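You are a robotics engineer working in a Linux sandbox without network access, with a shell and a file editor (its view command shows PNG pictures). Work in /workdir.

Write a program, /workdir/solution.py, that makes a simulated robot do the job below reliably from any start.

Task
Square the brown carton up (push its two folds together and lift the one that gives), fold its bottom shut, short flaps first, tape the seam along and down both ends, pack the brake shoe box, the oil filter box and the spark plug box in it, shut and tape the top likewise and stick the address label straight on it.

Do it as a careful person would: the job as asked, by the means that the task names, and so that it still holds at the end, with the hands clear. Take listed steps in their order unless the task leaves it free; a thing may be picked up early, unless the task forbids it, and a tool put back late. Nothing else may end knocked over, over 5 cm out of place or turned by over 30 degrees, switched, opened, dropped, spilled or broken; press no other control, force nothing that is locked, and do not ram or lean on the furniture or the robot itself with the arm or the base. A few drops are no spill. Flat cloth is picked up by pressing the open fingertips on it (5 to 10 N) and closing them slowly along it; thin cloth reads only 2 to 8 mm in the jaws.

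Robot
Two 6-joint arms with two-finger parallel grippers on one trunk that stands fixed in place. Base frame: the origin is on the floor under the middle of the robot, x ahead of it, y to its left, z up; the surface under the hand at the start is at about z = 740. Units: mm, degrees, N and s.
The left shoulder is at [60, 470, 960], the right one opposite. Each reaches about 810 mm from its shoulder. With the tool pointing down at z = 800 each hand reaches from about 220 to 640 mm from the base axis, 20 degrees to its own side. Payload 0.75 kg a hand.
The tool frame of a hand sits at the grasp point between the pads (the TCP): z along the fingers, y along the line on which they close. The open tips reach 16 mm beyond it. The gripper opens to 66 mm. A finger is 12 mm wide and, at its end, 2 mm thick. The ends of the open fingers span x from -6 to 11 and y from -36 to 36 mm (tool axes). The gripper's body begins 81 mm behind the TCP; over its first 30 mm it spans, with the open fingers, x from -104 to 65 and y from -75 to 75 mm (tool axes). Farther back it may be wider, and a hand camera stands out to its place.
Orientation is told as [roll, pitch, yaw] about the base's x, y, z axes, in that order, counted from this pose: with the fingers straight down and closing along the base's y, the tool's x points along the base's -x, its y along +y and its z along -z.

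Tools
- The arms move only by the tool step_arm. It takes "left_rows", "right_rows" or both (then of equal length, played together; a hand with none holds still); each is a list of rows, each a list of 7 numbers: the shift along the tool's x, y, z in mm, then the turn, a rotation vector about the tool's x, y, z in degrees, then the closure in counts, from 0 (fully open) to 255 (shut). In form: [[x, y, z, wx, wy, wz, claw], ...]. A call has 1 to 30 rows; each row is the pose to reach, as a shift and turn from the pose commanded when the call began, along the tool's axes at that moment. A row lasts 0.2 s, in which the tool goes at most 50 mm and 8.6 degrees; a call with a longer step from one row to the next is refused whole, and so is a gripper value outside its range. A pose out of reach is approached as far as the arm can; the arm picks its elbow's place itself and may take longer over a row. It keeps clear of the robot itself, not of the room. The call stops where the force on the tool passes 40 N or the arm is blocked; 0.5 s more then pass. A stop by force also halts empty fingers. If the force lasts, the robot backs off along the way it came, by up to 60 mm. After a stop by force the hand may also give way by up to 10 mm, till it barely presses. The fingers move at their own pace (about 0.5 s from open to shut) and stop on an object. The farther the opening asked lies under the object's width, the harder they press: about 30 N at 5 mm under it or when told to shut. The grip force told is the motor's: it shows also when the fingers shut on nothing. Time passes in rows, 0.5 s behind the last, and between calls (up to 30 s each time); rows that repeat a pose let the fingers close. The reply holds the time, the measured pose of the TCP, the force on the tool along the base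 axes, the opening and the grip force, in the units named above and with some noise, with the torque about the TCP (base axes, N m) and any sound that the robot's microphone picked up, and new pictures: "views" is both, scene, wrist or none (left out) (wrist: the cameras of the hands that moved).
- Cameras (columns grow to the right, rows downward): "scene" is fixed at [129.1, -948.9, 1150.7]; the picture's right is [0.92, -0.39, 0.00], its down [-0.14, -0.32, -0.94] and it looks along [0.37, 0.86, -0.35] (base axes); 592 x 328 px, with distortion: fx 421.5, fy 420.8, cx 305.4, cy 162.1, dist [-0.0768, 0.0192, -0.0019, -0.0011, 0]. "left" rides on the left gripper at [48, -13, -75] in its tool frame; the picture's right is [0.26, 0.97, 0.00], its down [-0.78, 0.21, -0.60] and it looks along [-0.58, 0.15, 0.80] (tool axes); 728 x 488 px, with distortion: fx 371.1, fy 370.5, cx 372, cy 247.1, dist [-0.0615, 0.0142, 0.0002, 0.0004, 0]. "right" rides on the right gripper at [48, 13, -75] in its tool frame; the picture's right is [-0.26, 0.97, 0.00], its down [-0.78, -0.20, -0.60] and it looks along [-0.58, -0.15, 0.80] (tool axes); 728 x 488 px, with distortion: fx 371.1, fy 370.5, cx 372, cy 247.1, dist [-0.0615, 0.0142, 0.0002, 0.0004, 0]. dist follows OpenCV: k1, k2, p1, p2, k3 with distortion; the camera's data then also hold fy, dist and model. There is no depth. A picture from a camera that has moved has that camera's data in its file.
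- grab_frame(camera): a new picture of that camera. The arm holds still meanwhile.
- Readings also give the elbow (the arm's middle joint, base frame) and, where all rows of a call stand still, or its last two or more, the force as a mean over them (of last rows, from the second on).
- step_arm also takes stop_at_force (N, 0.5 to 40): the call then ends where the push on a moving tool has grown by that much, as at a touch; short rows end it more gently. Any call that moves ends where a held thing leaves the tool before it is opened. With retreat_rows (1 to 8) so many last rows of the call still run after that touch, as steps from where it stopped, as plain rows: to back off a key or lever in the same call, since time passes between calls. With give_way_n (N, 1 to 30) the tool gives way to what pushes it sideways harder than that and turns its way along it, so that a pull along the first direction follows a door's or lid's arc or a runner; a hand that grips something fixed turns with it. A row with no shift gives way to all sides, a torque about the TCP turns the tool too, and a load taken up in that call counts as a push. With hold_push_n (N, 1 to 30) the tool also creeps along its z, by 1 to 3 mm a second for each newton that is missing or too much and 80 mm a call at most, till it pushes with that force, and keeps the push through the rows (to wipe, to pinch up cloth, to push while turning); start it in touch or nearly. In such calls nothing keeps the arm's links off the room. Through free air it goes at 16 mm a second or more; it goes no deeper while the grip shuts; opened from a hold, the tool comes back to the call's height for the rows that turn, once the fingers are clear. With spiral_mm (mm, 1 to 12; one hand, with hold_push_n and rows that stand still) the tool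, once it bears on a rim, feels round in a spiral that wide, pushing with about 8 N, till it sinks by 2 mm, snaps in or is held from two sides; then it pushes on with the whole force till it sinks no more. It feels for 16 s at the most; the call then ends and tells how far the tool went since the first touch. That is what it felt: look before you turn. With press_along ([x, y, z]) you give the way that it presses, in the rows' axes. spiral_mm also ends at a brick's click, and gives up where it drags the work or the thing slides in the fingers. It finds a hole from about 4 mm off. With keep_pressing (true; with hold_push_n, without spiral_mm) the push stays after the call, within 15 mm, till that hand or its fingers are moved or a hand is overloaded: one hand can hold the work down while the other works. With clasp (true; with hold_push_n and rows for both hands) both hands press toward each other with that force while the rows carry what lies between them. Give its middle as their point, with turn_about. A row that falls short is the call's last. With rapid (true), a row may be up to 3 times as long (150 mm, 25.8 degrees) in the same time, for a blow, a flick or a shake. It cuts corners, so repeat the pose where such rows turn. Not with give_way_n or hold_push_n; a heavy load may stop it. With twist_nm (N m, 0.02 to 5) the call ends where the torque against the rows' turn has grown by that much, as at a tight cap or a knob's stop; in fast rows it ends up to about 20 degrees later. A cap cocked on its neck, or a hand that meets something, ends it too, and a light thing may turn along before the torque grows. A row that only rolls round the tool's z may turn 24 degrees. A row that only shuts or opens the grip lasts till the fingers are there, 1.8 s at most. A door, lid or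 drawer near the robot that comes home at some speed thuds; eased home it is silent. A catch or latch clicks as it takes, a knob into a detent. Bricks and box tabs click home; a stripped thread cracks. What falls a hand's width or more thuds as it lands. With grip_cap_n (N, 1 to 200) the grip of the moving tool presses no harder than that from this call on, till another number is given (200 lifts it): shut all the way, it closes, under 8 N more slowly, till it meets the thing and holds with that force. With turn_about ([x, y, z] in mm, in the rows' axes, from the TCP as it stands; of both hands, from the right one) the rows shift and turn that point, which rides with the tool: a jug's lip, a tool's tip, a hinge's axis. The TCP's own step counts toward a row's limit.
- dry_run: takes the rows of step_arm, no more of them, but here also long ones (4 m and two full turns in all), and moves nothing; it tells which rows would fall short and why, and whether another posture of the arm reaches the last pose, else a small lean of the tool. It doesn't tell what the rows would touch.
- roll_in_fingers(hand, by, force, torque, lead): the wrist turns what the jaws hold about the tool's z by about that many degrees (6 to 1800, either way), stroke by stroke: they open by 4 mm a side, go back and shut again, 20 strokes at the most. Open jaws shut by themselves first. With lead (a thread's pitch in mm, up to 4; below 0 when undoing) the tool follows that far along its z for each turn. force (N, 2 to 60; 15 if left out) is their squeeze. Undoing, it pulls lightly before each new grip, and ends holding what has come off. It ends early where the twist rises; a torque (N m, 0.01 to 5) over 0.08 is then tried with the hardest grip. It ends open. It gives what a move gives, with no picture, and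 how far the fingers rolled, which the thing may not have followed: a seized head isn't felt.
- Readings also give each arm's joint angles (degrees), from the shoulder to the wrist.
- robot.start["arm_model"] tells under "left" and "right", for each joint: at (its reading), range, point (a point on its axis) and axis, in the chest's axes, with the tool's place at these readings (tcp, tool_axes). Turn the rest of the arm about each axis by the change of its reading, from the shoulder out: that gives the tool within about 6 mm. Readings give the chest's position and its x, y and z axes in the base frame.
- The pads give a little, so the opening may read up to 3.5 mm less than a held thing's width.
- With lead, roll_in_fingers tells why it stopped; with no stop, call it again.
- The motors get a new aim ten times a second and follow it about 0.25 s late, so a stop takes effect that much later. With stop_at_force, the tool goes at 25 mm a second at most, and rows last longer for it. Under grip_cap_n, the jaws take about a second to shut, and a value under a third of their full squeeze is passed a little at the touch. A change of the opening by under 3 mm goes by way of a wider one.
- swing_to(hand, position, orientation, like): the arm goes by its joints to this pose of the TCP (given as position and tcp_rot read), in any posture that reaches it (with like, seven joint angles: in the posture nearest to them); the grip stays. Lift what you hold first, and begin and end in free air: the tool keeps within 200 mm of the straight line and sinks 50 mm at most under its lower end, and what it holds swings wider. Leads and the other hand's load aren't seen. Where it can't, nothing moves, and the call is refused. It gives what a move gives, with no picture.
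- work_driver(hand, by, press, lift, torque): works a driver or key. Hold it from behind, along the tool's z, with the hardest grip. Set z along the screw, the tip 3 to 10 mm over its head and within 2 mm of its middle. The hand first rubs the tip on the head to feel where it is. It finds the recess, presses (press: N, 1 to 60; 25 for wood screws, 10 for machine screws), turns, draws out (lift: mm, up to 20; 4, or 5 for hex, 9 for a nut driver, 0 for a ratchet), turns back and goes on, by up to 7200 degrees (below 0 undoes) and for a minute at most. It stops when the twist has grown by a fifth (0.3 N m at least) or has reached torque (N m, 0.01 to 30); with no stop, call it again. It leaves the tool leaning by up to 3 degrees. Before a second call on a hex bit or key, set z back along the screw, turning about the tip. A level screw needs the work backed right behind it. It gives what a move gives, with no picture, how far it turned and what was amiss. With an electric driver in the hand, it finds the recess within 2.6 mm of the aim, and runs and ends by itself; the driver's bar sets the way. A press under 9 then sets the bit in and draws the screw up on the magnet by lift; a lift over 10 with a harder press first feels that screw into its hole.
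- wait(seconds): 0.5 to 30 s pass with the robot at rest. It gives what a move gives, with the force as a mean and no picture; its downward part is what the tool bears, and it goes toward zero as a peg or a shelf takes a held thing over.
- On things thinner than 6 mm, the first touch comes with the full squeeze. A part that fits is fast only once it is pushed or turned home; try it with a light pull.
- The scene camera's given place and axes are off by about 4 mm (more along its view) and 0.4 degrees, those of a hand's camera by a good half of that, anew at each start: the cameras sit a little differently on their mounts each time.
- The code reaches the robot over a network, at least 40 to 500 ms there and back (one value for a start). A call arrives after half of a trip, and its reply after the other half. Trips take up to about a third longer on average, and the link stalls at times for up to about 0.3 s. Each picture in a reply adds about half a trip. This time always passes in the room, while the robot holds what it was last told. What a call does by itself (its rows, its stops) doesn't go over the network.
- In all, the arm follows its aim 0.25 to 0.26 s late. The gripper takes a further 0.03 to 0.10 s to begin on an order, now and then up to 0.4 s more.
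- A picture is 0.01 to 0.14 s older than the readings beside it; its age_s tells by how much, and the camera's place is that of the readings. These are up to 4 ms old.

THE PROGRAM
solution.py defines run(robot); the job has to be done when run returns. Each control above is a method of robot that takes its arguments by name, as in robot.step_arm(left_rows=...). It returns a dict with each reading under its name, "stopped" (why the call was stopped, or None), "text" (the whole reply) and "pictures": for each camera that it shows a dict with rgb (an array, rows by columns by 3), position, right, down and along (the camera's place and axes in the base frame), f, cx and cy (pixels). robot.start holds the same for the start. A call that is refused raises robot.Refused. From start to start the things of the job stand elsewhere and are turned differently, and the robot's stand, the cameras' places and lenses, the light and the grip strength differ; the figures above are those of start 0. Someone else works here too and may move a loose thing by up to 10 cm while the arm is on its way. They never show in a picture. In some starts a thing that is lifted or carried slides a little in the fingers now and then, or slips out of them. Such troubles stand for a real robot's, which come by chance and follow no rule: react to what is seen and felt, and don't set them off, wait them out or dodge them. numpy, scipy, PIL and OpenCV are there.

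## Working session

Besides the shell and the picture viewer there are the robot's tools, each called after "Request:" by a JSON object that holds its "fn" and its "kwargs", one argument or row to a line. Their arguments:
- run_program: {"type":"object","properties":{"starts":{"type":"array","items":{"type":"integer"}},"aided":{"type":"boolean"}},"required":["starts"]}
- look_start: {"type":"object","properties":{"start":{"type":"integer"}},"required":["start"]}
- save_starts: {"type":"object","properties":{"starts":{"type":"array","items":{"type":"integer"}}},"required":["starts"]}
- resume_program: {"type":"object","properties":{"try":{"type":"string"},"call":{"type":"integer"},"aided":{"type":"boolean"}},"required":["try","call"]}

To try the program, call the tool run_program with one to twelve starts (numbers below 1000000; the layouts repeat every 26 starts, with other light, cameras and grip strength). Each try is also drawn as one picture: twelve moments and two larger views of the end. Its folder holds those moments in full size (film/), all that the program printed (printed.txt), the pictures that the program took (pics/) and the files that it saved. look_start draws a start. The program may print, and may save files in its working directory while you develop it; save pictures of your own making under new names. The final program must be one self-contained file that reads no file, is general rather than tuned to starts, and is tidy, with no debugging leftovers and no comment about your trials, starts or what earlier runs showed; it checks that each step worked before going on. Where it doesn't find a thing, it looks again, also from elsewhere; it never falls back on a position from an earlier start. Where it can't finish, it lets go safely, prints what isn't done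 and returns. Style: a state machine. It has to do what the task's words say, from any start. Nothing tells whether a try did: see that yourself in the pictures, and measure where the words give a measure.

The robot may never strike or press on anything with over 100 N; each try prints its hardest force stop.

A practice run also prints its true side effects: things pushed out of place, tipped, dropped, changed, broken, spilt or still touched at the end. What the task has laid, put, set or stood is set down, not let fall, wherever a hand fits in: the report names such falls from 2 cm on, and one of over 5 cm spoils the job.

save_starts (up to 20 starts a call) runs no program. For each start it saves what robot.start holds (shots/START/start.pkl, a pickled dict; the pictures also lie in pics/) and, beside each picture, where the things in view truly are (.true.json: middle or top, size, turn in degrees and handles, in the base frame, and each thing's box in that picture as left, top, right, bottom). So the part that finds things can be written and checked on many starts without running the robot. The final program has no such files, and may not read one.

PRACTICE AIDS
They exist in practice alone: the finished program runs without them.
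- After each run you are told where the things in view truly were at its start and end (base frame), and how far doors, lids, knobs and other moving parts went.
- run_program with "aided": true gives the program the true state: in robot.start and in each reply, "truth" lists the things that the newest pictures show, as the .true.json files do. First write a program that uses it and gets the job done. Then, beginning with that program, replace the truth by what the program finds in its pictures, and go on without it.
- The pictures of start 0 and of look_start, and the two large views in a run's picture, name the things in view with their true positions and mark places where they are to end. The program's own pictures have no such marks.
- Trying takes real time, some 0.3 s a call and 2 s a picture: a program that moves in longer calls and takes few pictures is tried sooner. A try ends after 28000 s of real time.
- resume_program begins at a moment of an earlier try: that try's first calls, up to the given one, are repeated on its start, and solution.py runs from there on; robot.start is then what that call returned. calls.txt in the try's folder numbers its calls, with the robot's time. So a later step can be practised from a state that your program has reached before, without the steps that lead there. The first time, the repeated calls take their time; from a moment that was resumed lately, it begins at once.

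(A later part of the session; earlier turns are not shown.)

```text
truly, at the start (base frame, mm): brown carton middle [364.0, -185.0, 742.0], turned -94.0 degrees; brake shoe box middle [295.0, 183.0, 757.0], turned 72.0 degrees; brown carton inside top [319.0, -182.0, 818.0], turned -94.0 degrees; oil filter box middle [419.0, 84.0, 760.0], turned -156.0 degrees; spark plug box middle [411.0, 174.0, 752.0], turned 6.0 degrees; address label middle [541.0, 57.0, 815.0], turned -82.0 degrees; brown carton back top flap middle [442.0, -341.0, 751.0], turned to 0.0 degrees (shut 90.0, open 0.0); brown carton back wall middle [353.0, -335.0, 751.0], turned to 178.0 degrees (shut 90.0, open 0.0); brown carton front top flap middle [452.0, -192.0, 742.0], turned to 0.0 degrees (shut 90.0, open 0.0); brown carton left top flap middle [451.0, -156.0, 748.0], turned to 0.0 degrees (shut 90.0, open 0.0); brown carton left wall middle [366.0, -150.0, 748.0], turned to 2.0 degrees (shut 90.0, open 0.0); brown carton back bottom flap middle [264.0, -329.0, 751.0], turned to 0.0 degrees (shut 90.0, open 0.0); brown carton front bottom flap middle [275.0, -179.0, 742.0], turned to 0.0 degrees (shut 90.0, open 0.0); brown carton left bottom flap middle [281.0, -144.0, 748.0], turned to 0.0 degrees (shut 90.0, open 0.0); label feeder middle [567.0, 61.0, 777.0], turned -82.0 degrees; leaflet middle [765.0, -147.0, 873.0], turned -87.0 degrees
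truly, at the end (base frame, mm): brown carton middle [364.0, -185.0, 742.0], turned -94.0 degrees; brake shoe box middle [295.0, 183.0, 757.0], turned 72.0 degrees; brown carton inside top [319.0, -182.0, 818.0], turned -94.0 degrees; oil filter box middle [419.0, 84.0, 760.0], turned -156.0 degrees; spark plug box middle [411.0, 174.0, 752.0], turned 6.0 degrees; address label middle [541.0, 57.0, 815.0], turned -82.0 degrees; brown carton right wall middle [351.0, -370.0, 744.0], turned to 2.0 degrees (shut 90.0, open 0.0); red tape gun middle [438.0, -594.0, 769.0], turned 21.0 degrees; brown carton back wall middle [353.0, -335.0, 751.0], turned to 178.0 degrees (shut 90.0, open 0.0); brown carton right top flap middle [435.0, -376.0, 744.0], turned to -0.0 degrees (shut 90.0, open 0.0); brown carton back bottom flap middle [264.0, -329.0, 751.0], turned to 0.0 degrees (shut 90.0, open 0.0); brown carton back top flap middle [442.0, -341.0, 751.0], turned to 0.0 degrees (shut 90.0, open 0.0); brown carton front bottom flap middle [275.0, -179.0, 742.0], turned to 0.0 degrees (shut 90.0, open 0.0); brown carton front top flap middle [452.0, -192.0, 742.0], turned to 0.0 degrees (shut 90.0, open 0.0); brown carton left wall middle [366.0, -150.0, 748.0], turned to 2.0 degrees (shut 90.0, open 0.0); brown carton left bottom flap middle [281.0, -144.0, 748.0], turned to 0.0 degrees (shut 90.0, open 0.0)
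truly, parts that move: brown carton back top flap turns from 90 (shut) to 0 (open) degrees: 0 at the start, 0 to 0 on the way, 0 at the end; brown carton back wall turns from 90 (shut) to 0 (open) degrees: 178 at the start, 178 to 178 on the way, 178 at the end; brown carton front top flap turns from 90 (shut) to 0 (open) degrees: 0 at the start, 0 to 0 on the way, 0 at the end; brown carton left top flap turns from 90 (shut) to 0 (open) degrees: 0 at the start, 0 to 0 on the way, 0 at the end; brown carton left wall turns from 90 (shut) to 0 (open) degrees: 2 at the start, 2 to 2 on the way, 2 at the end; brown carton back bottom flap turns from 90 (shut) to 0 (open) degrees: 0 at the start, 0 to 0 on the way, 0 at the end; brown carton front bottom flap turns from 90 (shut) to 0 (open) degrees: 0 at the start, 0 to 0 on the way, 0 at the end; brown carton left bottom flap turns from 90 (shut) to 0 (open) degrees: 0 at the start, 0 to 0 on the way, 0 at the end

start 25: the program ran to its end; ended at 78 s after 31 calls; force stops 0; side effects: none; picture: runs/059_start25/film.png
truly, at the start (base frame, mm): brown carton middle [436.0, -156.0, 742.0], turned -108.0 degrees; brake shoe box middle [324.0, 111.0, 757.0], turned 165.0 degrees; brown carton inside top [394.0, -142.0, 818.0], turned -108.0 degrees; oil filter box middle [452.0, 238.0, 760.0], turned 82.0 degrees; spark plug box middle [279.0, 16.0, 752.0], turned -29.0 degrees; address label middle [490.0, 107.0, 815.0], turned -69.0 degrees; label feeder middle [514.0, 116.0, 777.0], turned -69.0 degrees; brown carton back bottom flap middle [306.0, -271.0, 751.0], turned to 0.0 degrees (shut 90.0, open 0.0); brown carton back wall middle [390.0, -298.0, 751.0], turned to 178.0 degrees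 (shut 90.0, open 0.0); brown carton front bottom flap middle [351.0, -129.0, 742.0], turned to 0.0 degrees (shut 90.0, open 0.0); brown carton left bottom flap middle [366.0, -96.0, 748.0], turned to 0.0 degrees (shut 90.0, open 0.0); brown carton left wall middle [447.0, -122.0, 748.0], turned to 2.0 degrees (shut 90.0, open 0.0); brown carton right bottom flap middle [299.0, -306.0, 744.0], turned to -0.0 degrees (shut 90.0, open 0.0); brown carton back top flap middle [475.0, -326.0, 751.0], turned to 0.0 degrees (shut 90.0, open 0.0); brown carton front top flap middle [521.0, -183.0, 742.0], turned to 0.0 degrees (shut 90.0, open 0.0); brown carton left top flap middle [528.0, -148.0, 748.0], turned to 0.0 degrees (shut 90.0, open 0.0)
truly, at the end (base frame, mm): brown carton middle [436.0, -156.0, 742.0], turned -108.0 degrees; brake shoe box middle [324.0, 111.0, 757.0], turned 165.0 degrees; brown carton inside top [394.0, -142.0, 818.0], turned -108.0 degrees; oil filter box middle [452.0, 238.0, 760.0], turned 82.0 degrees; spark plug box middle [279.0, 16.0, 752.0], turned -29.0 degrees; address label middle [490.0, 107.0, 815.0], turned -69.0 degrees; brown carton right wall middle [379.0, -332.0, 744.0], turned to 2.0 degrees (shut 90.0, open 0.0); brown carton right bottom flap middle [299.0, -306.0, 744.0], turned to -0.0 degrees (shut 90.0, open 0.0); brown carton back wall middle [390.0, -298.0, 751.0], turned to 178.0 degrees (shut 90.0, open 0.0); brown carton right top flap middle [460.0, -358.0, 744.0], turned to -0.0 degrees (shut 90.0, open 0.0); red tape gun middle [515.0, -522.0, 769.0], turned -10.0 degrees; brown carton back bottom flap middle [306.0, -271.0, 751.0], turned to 0.0 degrees (shut 90.0, open 0.0); brown carton back top flap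 middle [475.0, -326.0, 751.0], turned to 0.0 degrees (shut 90.0, open 0.0)
truly, parts that move: brown carton back bottom flap turns from 90 (shut) to 0 (open) degrees: 0 at the start, 0 to 0 on the way, 0 at the end; brown carton back wall turns from 90 (shut) to 0 (open) degrees: 178 at the start, 178 to 178 on the way, 178 at the end; brown carton front bottom flap turns from 90 (shut) to 0 (open) degrees: 0 at the start, 0 to 0 on the way, 0 at the end; brown carton left bottom flap turns from 90 (shut) to 0 (open) degrees: 0 at the start, 0 to 0 on the way, 0 at the end; brown carton left wall turns from 90 (shut) to 0 (open) degrees: 2 at the start, 2 to 2 on the way, 2 at the end; brown carton right bottom flap turns from 90 (shut) to 0 (open) degrees: -0 at the start, -0 to -0 on the way, -0 at the end; brown carton back top flap turns from 90 (shut) to 0 (open) degrees: 0 at the start, 0 to 0 on the way, 0 at the end; brown carton front top flap turns from 90 (shut) to 0 (open) degrees: 0 at the start, 0 to 0 on the way, 0 at the end
```

```bash
cd /workdir; for d in runs/059_*; do echo $d | cut -c10-; grep -v "==" $d/out.txt | cut -c1-260 | head -5; done
```

```text
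start1
   (474,-320,-109) back[ 3.   2.8 -0.3] front[ 2.5  3.3 -0.5] bb 0/0 fb 0 tape [ 517. -662.][4.1 2.5 0.3] label[613. -21.][2.3 3.2 0.1] brake[487.  43.][1.7 3.9 0.1] oil f[581. 185.][1.4 3.9 0.5] spark[406. -61.][ 1.2  3.1 -0.4] leafl[ 755. -330.]
#31 t70 cpu30 END
start14
   (348,-100,-102) back[-1.2 -1.5 -0.3] front[-1.6 -0.8 -0.5] rb 0/-0 bb  tape [ 416. -508.][-0.6 -1.   0.4] label[562. 178.][ 0.3 -0.9 -0.2] brake[334. 160.][-2.6 -1.5  0.2] oil f[437. 223.][-2.6 -0.5  0.4] spark[272. 310.][-3.3 -0.2  0.8] leafl[ 551. -150.][
#31 t77 cpu31 END
start15
   (403,-224,-83) back[ 2.7 -1.1 -0.3] front[ 3.3 -0.4 -0.5] bb 0/0 fb 0/ tape [ 543. -509.][ 2.6 -0.6 -0.3] label[637. 148.][ 4.7 -0.7  0.1] brake[399.  88.][ 3.3 -0.5 -0.3] oil f[469. 243.][ 3.6 -0.7  0.4] spark[506.  20.][ 2.3 -0.1  0.4] leafl[ 542. -210.][
#31 t73 cpu30 END
start18
   (431,-140,-72) back[ 1.4  3.  -0.3] front[ 0.9  2.5 -0.5] bb 0/0 shear tape [ 548. -420.][2.1 3.3 0.8] label[637. 123.][ 1.5  4.  -0.2] brake[402. 364.][-2.2  3.7  0.4] oil f[375. 185.][-0.6  3.1 -0.2] spark[482. 127.][0.  3.1 0.4] leafl[ 587. -150.]
#31 t76 cpu30 END
start19
   (415,-121,-86) front[ 1.9 -2.9 -0.5] back[ 0.7 -2.4 -0.3] bb 0/0 shear tape [ 435. -411.][-1.6 -3.7 -0.1] label[520. 203.][ 5.2 -3.6 -1.2] brake[407. 338.][ 5.6 -2.4 -0.6] oil f[273. 346.][ 4.4 -1.   0. ] spark[341. 186.][ 3.7 -1.5 -0.8] leafl[ 710. -150.][
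#31 t74 cpu30 END
start23
   (314,-289,-70) front[ 2.9  1.9 -0.5] back[ 4.1  2.3 -0.3] bb 0/0 fb 0/ tape [ 387. -606.][5.7 1.5 0.8] label[518.  52.][3.3 4.1 0.3] brake[261. 293.][0.6 2.4 1.1] oil f[367.  54.][2.4 3.  0.6] spark[282. -32.][2.2 2.7 0.1] leafl[ 641. -270.][-84.  26.   0.]
#31 t72 cpu32 END
start24
   (360,-259,-94) front[ 0.7  1.  -0.5] back[ 2.   1.4 -0.3] bb 0/0 fb 0/ tape [ 442. -593.][4.2 0.7 0.6] label[568.  64.][1.4 2.6 0.4] brake[293. 184.][-1.7  1.   0.6] oil f[418.  85.][-0.9  1.2 -0. ] spark[410. 175.][-1.4  1.  -0. ] leafl[ 677. -210.][-88. -
#31 t77 cpu32 END
start25
   (417,-231,-108) back[ 3.6 -4.4 -0.3] front[ 4.  -3.9 -0.5] rb 0/-0 bb  tape [ 517. -528.][ 2.1 -5.7 -0.3] label[520. 112.][ 6.1 -3.9 -0.7] brake[328. 107.][ 4.2 -3.8 -0.4] oil f[458. 234.][ 5.5 -3.9 -0.2] spark[283.  13.][ 3.8 -2.8 -0.4] leafl[ 644. -210.][
#31 t77 cpu32 END
start3
   (344,-175,-90) back[ 3.1  5.3 -0.3] front[ 1.7  6.2 -0.5] bb 0/0 shear tape [ 439. -456.][6.3 7.1 1.3] label[529. 200.][-1.   8.   0.1] brake[346. 224.][-2.9  5.9  1.1] oil f[317. 334.][-4.7  5.   1.1] spark[348. 116.][-1.1  5.6  0.4] leafl[ 668. -150.][-90
#31 t75 cpu33 END
start4
   (429,-211,-79) front[-4.2  1.1 -0.5] back[-2.9  1.9 -0.3] rb 0/-0 bb 0 tape [ 470. -552.][-0.8  0.9  0.4] brake[278. 350.][21.2 10.4 10.4] oil f[394. 136.][-6.4 -0.5  0.6] spark[223.  25.][-5.5 -1.2  0.6] leafl[ 641. -210.][-96. -32.   0.] label[535.  95.][
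Traceback (most recent call last):
  File "solution.py", line 2507, in run
    try: globals().get('EXPERIMENT', lambda j, n: j.run(getattr(j, n)))(job, name)
         ~~~~~~~~~~~~~~~~~~~~~~~~~~~~~~~~~~~~~~~~~~~~~~~~~~~~~~~~~~~~~~^^^^^^^^^^^
start8
   (471,-111,-67) back[ 2.5  0.5 -0.3] front[ 2.5  0.3 -0.5] rb 0/-0 bb 0 tape [ 446. -386.][2.7 0.4 0.6] label[644. 157.][ 4.8  0.1 -0.2] brake[483. 212.][ 1.9 -0.2  0.9] oil f[308. 277.][ 1.4 -0.  -0.2] spark[383. 118.][ 1.6 -0.1 -0.6] leafl[ 752. -150.]
#31 t79 cpu32 END
```

```bash
cd /workdir; ls; ls dev fin; wc -l fin/*.py; tail -30 runs/059_start4/out.txt | cut -c1-220
```

```text
__pycache__
dev
fin
pics
runs
shots
solution.py
start0
view
dev:
ba.py
base.py
budget.py
build.sh
cal.py
cal0.py
cal1.py
cal2.py
cal3.py
cal4.py
ck.py
ck_state.py
design.py
det.sh
dry.py
dry2.py
e1.py
e1b.py
e_a.py
e_cal.py
e_gun.py
e_gun2.py
e_hand.py
e_s.py
e_sq.py
e_sq2.py
e_sq3.py
e_sq4.py
e_tape.py
ed.py
fitcal.py
fitsag.py
geo.py
kin.py
last.sh
lay.py
lib.py
mk.sh
mont.py
mot.py
nose.py
o.sh
obj.py
per.py
pln.py
pt.py
pv.py
rl.py
sift_test.py
stop.py
t_dbg.py
t_flip.py
t_flip2.py
t_go.py
t_gun.py
t_gun2.py
t_hold.py
t_hold2.py
t_lab.py
t_map.py
t_survey.py
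t_tape.py
t_tmp.py
tools.py
truth
vis.py
wrap.py
xb.py
xbot.py
xc.py
xf.py
xg.py
xs.py
zoom.py

fin:
cal.py
eye.py
geo.py
job.py
kin.py
mot.py
obj.py
per.py
pln.py
vis.py
way.py
    23 fin/cal.py
   214 fin/eye.py
   194 fin/geo.py
   731 fin/job.py
   166 fin/kin.py
   228 fin/mot.py
    66 fin/obj.py
   243 fin/per.py
   121 fin/pln.py
    32 fin/vis.py
   396 fin/way.py
  2414 total
#0 t0 cpu1 == survey
   (429,-211,-79) front[-4.2  1.1 -0.5] back[-2.9  1.9 -0.3] rb 0/-0 bb 0 tape [ 470. -552.][-0.8  0.9  0.4] brake[278. 350.][21.2 10.4 10.4] oil f[394. 136.][-6.4 -0.5  0.6] spark[223.  25.][-5.5 -1.2  0.6] leafl[ 641. 
Traceback (most recent call last):
  File "solution.py", line 2507, in run
    try: globals().get('EXPERIMENT', lambda j, n: j.run(getattr(j, n)))(job, name)
         ~~~~~~~~~~~~~~~~~~~~~~~~~~~~~~~~~~~~~~~~~~~~~~~~~~~~~~~~~~~~~~^^^^^^^^^^^
  File "solution.py", line 2507, in <lambda>
    try: globals().get('EXPERIMENT', lambda j, n: j.run(getattr(j, n)))(job, name)
                                                  ~~~~~^^^^^^^^^^^^^^^
  File "solution.py", line 2401, in run
    state = self.enter(state)
  File "solution.py", line 2496, in enter
    try: return state()
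                ~~~~~^^
  File "solution.py", line 2063, in survey
    self.search(name)
    ~~~~~~~~~~~^^^^^^
  File "solution.py", line 1790, in search
    barred = [(self.gun_home[:3, 3], 200)]
               ~~~~~~~~~~~~~^^^^^^^
TypeError: 'NoneType' object is not subscriptable

#55 t158 cpu34 END
```

```bash
cd /workdir; sed -n 1,370p fin/job.py
```

```text
GUN_NAME, LABEL_NAME = 'tape gun', 'address label'
TAPING_SPOT, PACKING_SPOT, SQUARING_SPOT = vec(400, -90), vec(380, -10), vec(410, -170)
TAPING_YAWS = (-107, -101, -113, -95)
PATIENCE = 8
SEAM = np.arange(-102.0, 103, 6)
GLANCE_FROM = {'left': vec(-0.25, 0.65, 0.75), 'right': vec(-0.25, -0.65, 0.75)}


def need(condition, otherwise):
    if not condition:
        raise Trouble(otherwise)
    return condition


def effort(steps, carton):
    """What it costs to do these steps with the carton so; infinite if one cannot be done."""
    total = 0.0
    for step in steps:
        total += cost_of(step(carton))
        if total == math.inf:
            break
    return total


class Bench:
    """The robot at its table: where things are, and the moves that the steps of the job have in common."""

    def __init__(self, robot):
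        self.body = Body(robot)
        self.eyes, self.arm = Eyes(self.body), self.body.arm
        self.things, self.packed, self.edges, self.carton = {}, {}, [], None
        self.hold, self.gun_home, self.gun_left = USUAL_HOLD.copy(), None, None

    def thing(self, name):
        return self.things.get(name) or self.packed[name].at(self.carton.T @ self.packed[name].T)

    def blocks(self, *without):
        without += tuple(arm.holds for arm in self.arm.values())
        return [b for name in (*self.things, *self.packed) if name not in without for b in self.thing(name).blocks()]

    def planner(self, *without):
        return Planner(self.arm, self.blocks(*without))

    def on_table(self, points):
        """How far points are from the table's edges."""
        return np.min([-apply(inv(edge), points)[..., 0] for edge in self.edges], 0)

    def begin(self, plan, exactly=False):
        """The hands go to the starts of their runs, if need be after the idle ones have made way."""
        blocks = self.blocks() + self.carton.blocks()
        for made_way in (False, True):
            try:
                for hand, run in need(plan, 'the arms find no way to do it').items():
                    self.body.travel(hand, run.q[0], blocks, None if self.arm[hand].holds else run.widths[0])
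                return self.body.settle(*plan) if exactly else None
            except NoWay:
                if made_way:
                    raise
                self.park()

    def park(self):
        for hand, arm in self.arm.items():
            if not arm.press.any() and not arm.holds:
                self.body.travel(hand, PARK, self.blocks() + self.carton.blocks())

    def views_of(self, target, hands=HANDS, ranges=(330, 280, 390), sides=GLANCE_FROM):
        """Pictures of a place from those of these hands that are free, and from the fixed camera."""
        free, plan = [hand for hand, arm in self.arm.items() if not arm.press.any() and not arm.holds], {}
        blocks = self.blocks() + self.carton.blocks() + [b for hand in HANDS if hand not in free for b in self.arm[hand].blocks()]
        for hand in (hand for hand in hands if hand in free):
            run = Planner(self.arm, blocks).viewpoint(hand, target, sides[hand], ranges)
            with contextlib.suppress(NoWay):
                if run:
                    self.begin({hand: run})
                    plan[hand] = self.eyes.look(hand)
        return [*plan.values(), self.eyes.look('scene')]

    def glance(self, aside=NO_PUSH, guesses=()):
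        """Looks where the carton is and how it is folded, perhaps as in one of the guesses; gives the pictures."""
        for ranges in ((330, 280, 390), (450, 390, 330)):
            views = self.views_of(self.carton.T[:3, 3] + aside, ranges=ranges)
            carton, fit = find_carton(views, [self.carton, *guesses], solids(self.blocks(*self.packed)))
            if fit.support > 0.45:
                self.carton = carton
                return views
        raise Trouble('the carton is not to be seen')

    def approach(self, plan):
        """Goes to the start of a plan for the carton, and sees that the carton is still there."""
        self.begin(plan)
        views, around = [self.eyes.look('scene')], solids(self.blocks(*self.packed))
        _, here = fit_carton(views, self.carton, around)
        if here.support < 0.5:
            carton, there = fit_carton(views, self.carton, around, 130)
            if there.support > max(0.55, here.support + 0.2) and apart(carton.T, self.carton.T)[0] > 15:
                self.carton = carton
                raise Trouble('the carton has been moved')

    def search(self, name):
        """Looks for a thing on the table or in the carton, first where it was."""
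        thing, around = self.thing(name), solids(self.blocks(name) + self.carton.blocks())
        for target in (thing.T[:3, 3], self.carton.T[:3, 3], vec(380, 250 if name in BOXES else -500, TABLE)):
            views = self.views_of(target, sides={hand: side + EZ for hand, side in GLANCE_FROM.items()})
            if name in BOXES:
                barred = [(self.gun_home[:3, 3], 200)]
                tries = [find_box(views, box, around, barred) for box in (BOXES[name], *BOXES[name].tumbled())]
            else:
                tries = [locate(views, thing, around, 130, range(-40, 41, 10))]
            found, fit = max(tries, key=lambda pair: pair[1].count * pair[1].support)
            if fit.support > 0.45 and fit.count > 20:
                return self.note(name, found)
        raise Trouble(f'the {name} is not to be seen')

    def note(self, name, thing):
        self.things.pop(name, None)
        self.packed.pop(name, None)
        if name in BOXES and self.carton.contains(thing.T[:3, 3]):
            self.packed[name] = thing.at(inv(self.carton.T) @ raised(thing.T, max(TABLE + FLOOR - thing.T[2, 3], 0)))
        else:
            self.things[name] = thing

    def sight(self, name, hand):
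        """The hand's camera tells where exactly a thing is; gives the shift from where it was thought to be, or None."""
        before = self.thing(name)
        thing, fit = locate([self.eyes.look(hand)], before, solids(self.blocks(name) + self.carton.blocks()))
        if fit.support < 0.45 or fit.count < 15:
            return None
        self.note(name, thing)
        return thing.T @ inv(before.T)

    def close_in(self, name, hand, run):
        """Goes to the start of a run that takes hold of a thing, and gives its poses for where the thing proves to be."""
        self.begin({hand: need(run, f'the {name} is out of reach')})
        shift = self.sight(name, hand)
        if shift is None:
            self.search(name)
            raise Trouble(f'the {name} has been moved')
        return shift @ np.array(run.poses)

    def spots(self, carton, near, yaws):
        """Places where the carton would stand clear, with what speaks against each, the best first."""
        blocks, found = self.blocks(*self.packed), []
        for dx, dy, yaw in itertools.product(range(-80, 81, 20), range(-140, 101, 20), yaws):
            there = carton.moved(*(near + (dx, dy)), carton.yaw + wrap(yaw - carton.yaw, 180))
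            gap = min(there.gap(blocks), self.on_table(there.T[:3, 3]) - 85)
            if gap > 8:
                found.append((math.hypot(dx, dy) / 20 + abs(yaw - yaws[0]) / 5 + max(0, 45 - gap) / 5, there))
        return sorted(found, key=lambda pair: pair[0])

    def best_spot(self, carton, steps, near, yaws):
        tried = ((against + effort(steps, there), there) for against, there in self.spots(carton, near, yaws)[:150])
        good = list(itertools.islice((pair for pair in tried if pair[0] < math.inf), 4))
        return min(need(good, 'there is no place where the arms can work on the carton'), key=lambda pair: pair[0])[1]

    def arrange(self, steps, near, yaws):
        """Slides the carton to where the steps can be done, unless they can be done where it is."""
        for _ in range(3):
            if effort(steps, self.carton) < math.inf:
                return
            self.slide_to(self.best_spot(self.carton, steps, near, yaws))
        raise Trouble('the carton does not get to where the arms can work on it')

    def slide_to(self, goal, turn=None):
        """Slides the carton, with a new pair of walls between the fingertips for each quarter turn."""
        start = self.carton.yaw
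        turn = wrap(goal.yaw - start) if turn is None else turn
        cuts = sorted((yaw for yaw in range(-585, 586, 90) if 14 < (yaw - start) * np.sign(turn) < abs(turn) - 14), reverse=bool(turn < 0))
        pivot = max(self.spots(self.carton, TAPING_SPOT, [0])[:12] or [(0, goal)], key=lambda pair: self.swing_room(pair[1]) - 2 * pair[0])[1]
        for yaw in (*cuts, start + turn):
            there = pivot if yaw in cuts else goal
            leg = wrap(yaw - self.carton.yaw)
            plan = self.planner(*self.packed).slide(self.carton, *there.T[:2, 3], leg)
            self.approach(plan)
            count = len(plan['left'].poses)
            self.body.play(plan, 1, 2, speed=5)
            self.body.play(plan, 3, count - 3)
            self.carton = self.carton.moved(*there.T[:2, 3], yaw)
            self.body.play(plan, count - 2, count - 1)
        self.glance()

    def swing_room(self, carton):
        """How much room the carton has to turn where it stands, as far as that matters."""
        column = carton.T[:3, 3] * (1, 1, 0) + np.outer((770, 810, 850), EZ)
        return distances(column, [*self.blocks(*self.packed), ROBOT_STAND], 165, -np.inf).min()

    def tipping(self, end, goal):
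        """The best way to bring one end of the carton up, if it can be done ending at the goal: the plan and the path."""
        planner, best = self.planner(), (math.inf, None, None)
        here, there = (*self.carton.T[:2, 3], 0), (*goal.T[:2, 3], wrap(goal.yaw - self.carton.yaw, 180))
        others = [(x, y, wrap(yaw - self.carton.yaw, 180)) for yaw in (90, 78, 102) for y in (-110, -170, -50) for x in (370, 330, 410, 450)]
        for count, via in enumerate((here, there, *others)):
            for height, to in itertools.product((14, 44), (there, via)):
                against = height / 3 + 25 * (to != there)
                for path in tippings(self.carton, end, via, to, height):
                    plan = planner.carry(path) if against + 20 < best[0] else None
                    best = min(best, (against + cost_of(plan), plan, path), key=lambda option: option[0])
            if best[0] < 45 + 3 * count:
                break
        return best[1:]

    def tip_over(self, end, steps, near, yaws):
        """Lifts the carton, turns it with that end up and sets it down where the steps can be done."""
        here = (*self.carton.T[:2, 3], 0)
        turned = next(tippings(self.carton, end, here, here))[-1].over_table()
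        plan, path = self.tipping(end, self.best_spot(turned, steps, near, yaws))
        if not plan:
            self.slide_to(self.best_spot(self.carton, [], TAPING_SPOT - (30, 20), [-90]))
            raise Trouble('the carton could not be lifted where it stood')
        self.approach(plan)
        count = len(plan['left'].poses)
        self.body.play(plan, 1, 2, speed=4, hold=2)
        self.body.play(plan, 3, count - 4, speed=10)
        self.carton = path[-1].over_table()
        self.body.play(plan, count - 3, count - 1, speed=4)
        self.glance()
        need(end * self.carton.T[2, 1] > 0.9, 'the carton has not come to stand on its end')

    def free_places(self, name, ys, best):
        """Places for a box on the table, well clear of all else; with their costs and the box's rim at each."""
        places, _, rim = footprints(self.thing(name), range(230, 561, 20), ys, range(0, 180, 30), raised(np.eye(4), TABLE + 3))
        rim = rim + TABLE * EZ
        gap = distances(rim, self.blocks(name) + self.carton.blocks() + [ROBOT_STAND], 70, -np.inf).min(1)
        keep = (self.on_table(rim).min(1) > 20) & (gap > 25)
        return places[keep], ((70 - gap) / 6 + np.linalg.norm(places[:, :2, 3] - best, axis=1) / 40)[keep], rim[keep]

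    def move_box(self, name, places, costs):
        """Takes a box from above and sets it down at the best of these places, or else where both hands reach it."""
        box = self.thing(name)
        for places, costs in ((places, costs), self.free_places(name, range(-10, 200, 15), (300, 150))[:2]):
            tried = [(*self.planner(name).shift_box(hand, box, places, costs, self.carton), hand) for hand in HANDS]
            _, pick, put, hand = min(tried, key=lambda option: option[0])
            if pick:
                break
        need(pick, f'there is no way to bring the {name} to its place')
        pick.widths[0] = OPEN
        arm, (over, at, up) = self.arm[hand], self.close_in(name, hand, pick)
        self.body.move({hand: blend(at, over, 0.4)}, widths={hand: pick.widths[1]})
        self.body.settle(hand)
        self.body.move({hand: at}, speed=5)
        box = self.thing(name)
        need(abs(self.body.grip(hand, SHUT) - box.size[1]) < 7, f'the fingers have missed the {name}')
        held = box.at(inv(at) @ box.T)
        arm.holds, arm.held, arm.load = name, held.blocks(), (0.1, 10 * EZ)
        try:
            self.body.move({hand: up})
            self.begin({hand: put})
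            need(arm.width > box.size[1] - 7, f'the {name} has slipped out of the fingers')
            self.body.move({hand: put.poses[1]})
            self.body.settle(hand)
            self.body.move({hand: put.poses[2]}, speed=5)
        except Trouble:
            if arm.width > box.size[1] - 7:
                self.body.move({hand: raised(arm.goal, 20)})
                self.body.travel(hand, pick.q[2], self.blocks() + self.carton.blocks())
                self.body.move({hand: [up, raised(at, 2)]})
            raise
        landed = put.poses[2] @ held.T
        self.note(name, box.at(pose((*landed[:2, 3], TABLE + (landed[2, 3] > TABLE + 20) * (landed[2, 3] - TABLE - 3)), rz(heading(landed[:3, 0])))))
        arm.empty()
        self.body.grip(hand, put.widths[2])
        self.body.move({hand: put.poses[0]})
        self.body.grip(hand, OPEN)
        if self.sight(name, hand) is None:
            self.search(name)

    def take_gun(self):
        arm = self.arm['right']
        pick = self.planner(GUN_NAME).pick_gun(self.things[GUN_NAME].T)
        if pick:
            pick.widths[0] = OPEN
        over, at, *lift = self.close_in(GUN_NAME, 'right', pick)
        self.body.move({'right': blend(at, over, 0.5)}, widths={'right': 54})
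        self.body.settle('right')
        self.body.move({'right': at}, speed=6)
        need(16 < self.body.grip('right', SHUT) < 28, 'the fingers have missed the tape gun')
        found = self.things.pop(GUN_NAME).T
        if apart(found, self.gun_left)[0] > 22:
            self.gun_home = found
        arm.holds, arm.load = GUN_NAME, (0.25, 0 * EZ)
        self.body.move({'right': lift[:-1]}, speed=10)
        arm.load = (0.46, 110 * EZ)
        self.body.move({'right': lift[-1]}, speed=10)
        self.hold = np.append(USUAL_HOLD[:3], (self.hold[3], 0))
        self.see_gun((8, 0.6, 5, 10, 5))

    def see_gun(self, doubt=(5, 0.6, 3, 3, 4)):
        """The right hand's camera tells how the gun sits in the fingers."""
        arm = self.arm['right']
        need(arm.width > 14, 'the tape gun has slipped out of the fingers')
        found, fit = fit_hold(self.eyes.look('right'), arm.actual, arm.width, self.hold, doubt)
        if fit.count > 20:
            self.hold = found
        arm.held, arm.point = GUN.at(gun_in_hand(self.hold)).blocks(), apply(gun_in_hand(self.hold), ROLLER)

    def carry_gun(self, goal):
        blocks = self.carton.blocks() + self.arm['left'].blocks()
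        run = need(self.planner().carry_gun(goal, self.hold, blocks), 'there is no way for the tape gun')
        self.body.move({'right': run.poses}, speed=16, turn=5)
        self.body.settle('right')
        self.see_gun((5, 0.6, 3, 7, 4))

    def lay_gun(self):
        arm, planner = self.arm['right'], self.planner()
        short = min((0, 50, 100, 140), key=lambda short: short / 8 + cost_of(planner.lay_gun(self.gun_home, self.hold, short)))
        self.carry_gun(gun_tipped(self.gun_home, HANGING, 40, short))
        run = need(planner.lay_gun(self.gun_home, self.hold, short, arm.q), 'there is no way to lay the tape gun down')
        self.body.move({'right': run.poses[:2]})
        arm.load = (0.25, 0 * EZ)
        self.body.move({'right': run.poses[2:]}, speed=10)
        self.leave_gun()

    def leave_gun(self):
        """The right hand comes away from the gun, which lies on the table, and sees where it is."""
        arm = self.arm['right']
        arm.empty()
        self.things[GUN_NAME] = GUN.at(self.gun_home)
        self.body.grip('right', OPEN)
        self.body.move({'right': raised(arm.goal, 80)}, speed=12)
        if self.sight(GUN_NAME, 'right') is None:
            self.search(GUN_NAME)
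        self.gun_left = self.things[GUN_NAME].T

    def lift_off(self, hand, height=30.0):
        self.body.move(press={hand: NO_PUSH})
        self.body.move({hand: raised(self.arm[hand].goal, height)})

    def feel_table(self, plan):
        """Each hand, over the table at its run's second pose, touches it; the run is raised or lowered to suit."""
        poses = {hand: run.poses[1] for hand, run in plan.items()}

        def height(T):
            return apply(T, np.array(list(itertools.product((-1.5, 8.5), (-2, 2), [15]))))[:, 2].min() - TABLE

        for depth in (4, 8, 12):
            self.body.move({hand: raised(T, -height(T) - depth) for hand, T in poses.items()}, speed=2, hold=1)
            if all(self.arm[hand].lag()[2] > 2 for hand in plan):
                break
        for hand, run in plan.items():
            level = height(self.arm[hand].actual)
            run.poses = [raised(T, level) for T in run.poses]


class Job(Bench):
    """The state machine. Each state does one step, checks it and gives the next; after trouble it is entered again."""

    def __init__(self, robot):
        super().__init__(robot)
        self.taped_walls, self.bare, self.squeeze = {BOTTOM: set(), TOP: set()}, {BOTTOM: SEAM, TOP: SEAM}, 20.0
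        self.troubles = collections.Counter()

    @property
    def end(self):
        return TOP if self.carton.T[2, 1] > 0 else BOTTOM

    def survey(self):
        views = []
        self.body.travel('right', PARK, UNSEEN, OPEN)
        for hand in HANDS:
            for q in SURVEY[hand]:
                self.body.travel(hand, vec(*q), UNSEEN, OPEN)
                views.append(self.eyes.look(hand))
            self.body.travel(hand, PARK, UNSEEN)
        views.append(self.eyes.look('scene'))
        self.eyes.learn_cameras(views)
        flat = FLAT.at(pose((*thickest(views, 'card', TABLE + 8, 240), TABLE), rz(-60)))
        things = {'carton': locate(views[-1:], flat, (), 80, range(-90, 90, 10), 12)[0]}
        self.eyes.calibrate(views, things, (70, 45, 25, 14), 14)
        things[GUN_NAME], things['label feeder'] = find_gun(views)[0], find_feeder(views)[0]
```

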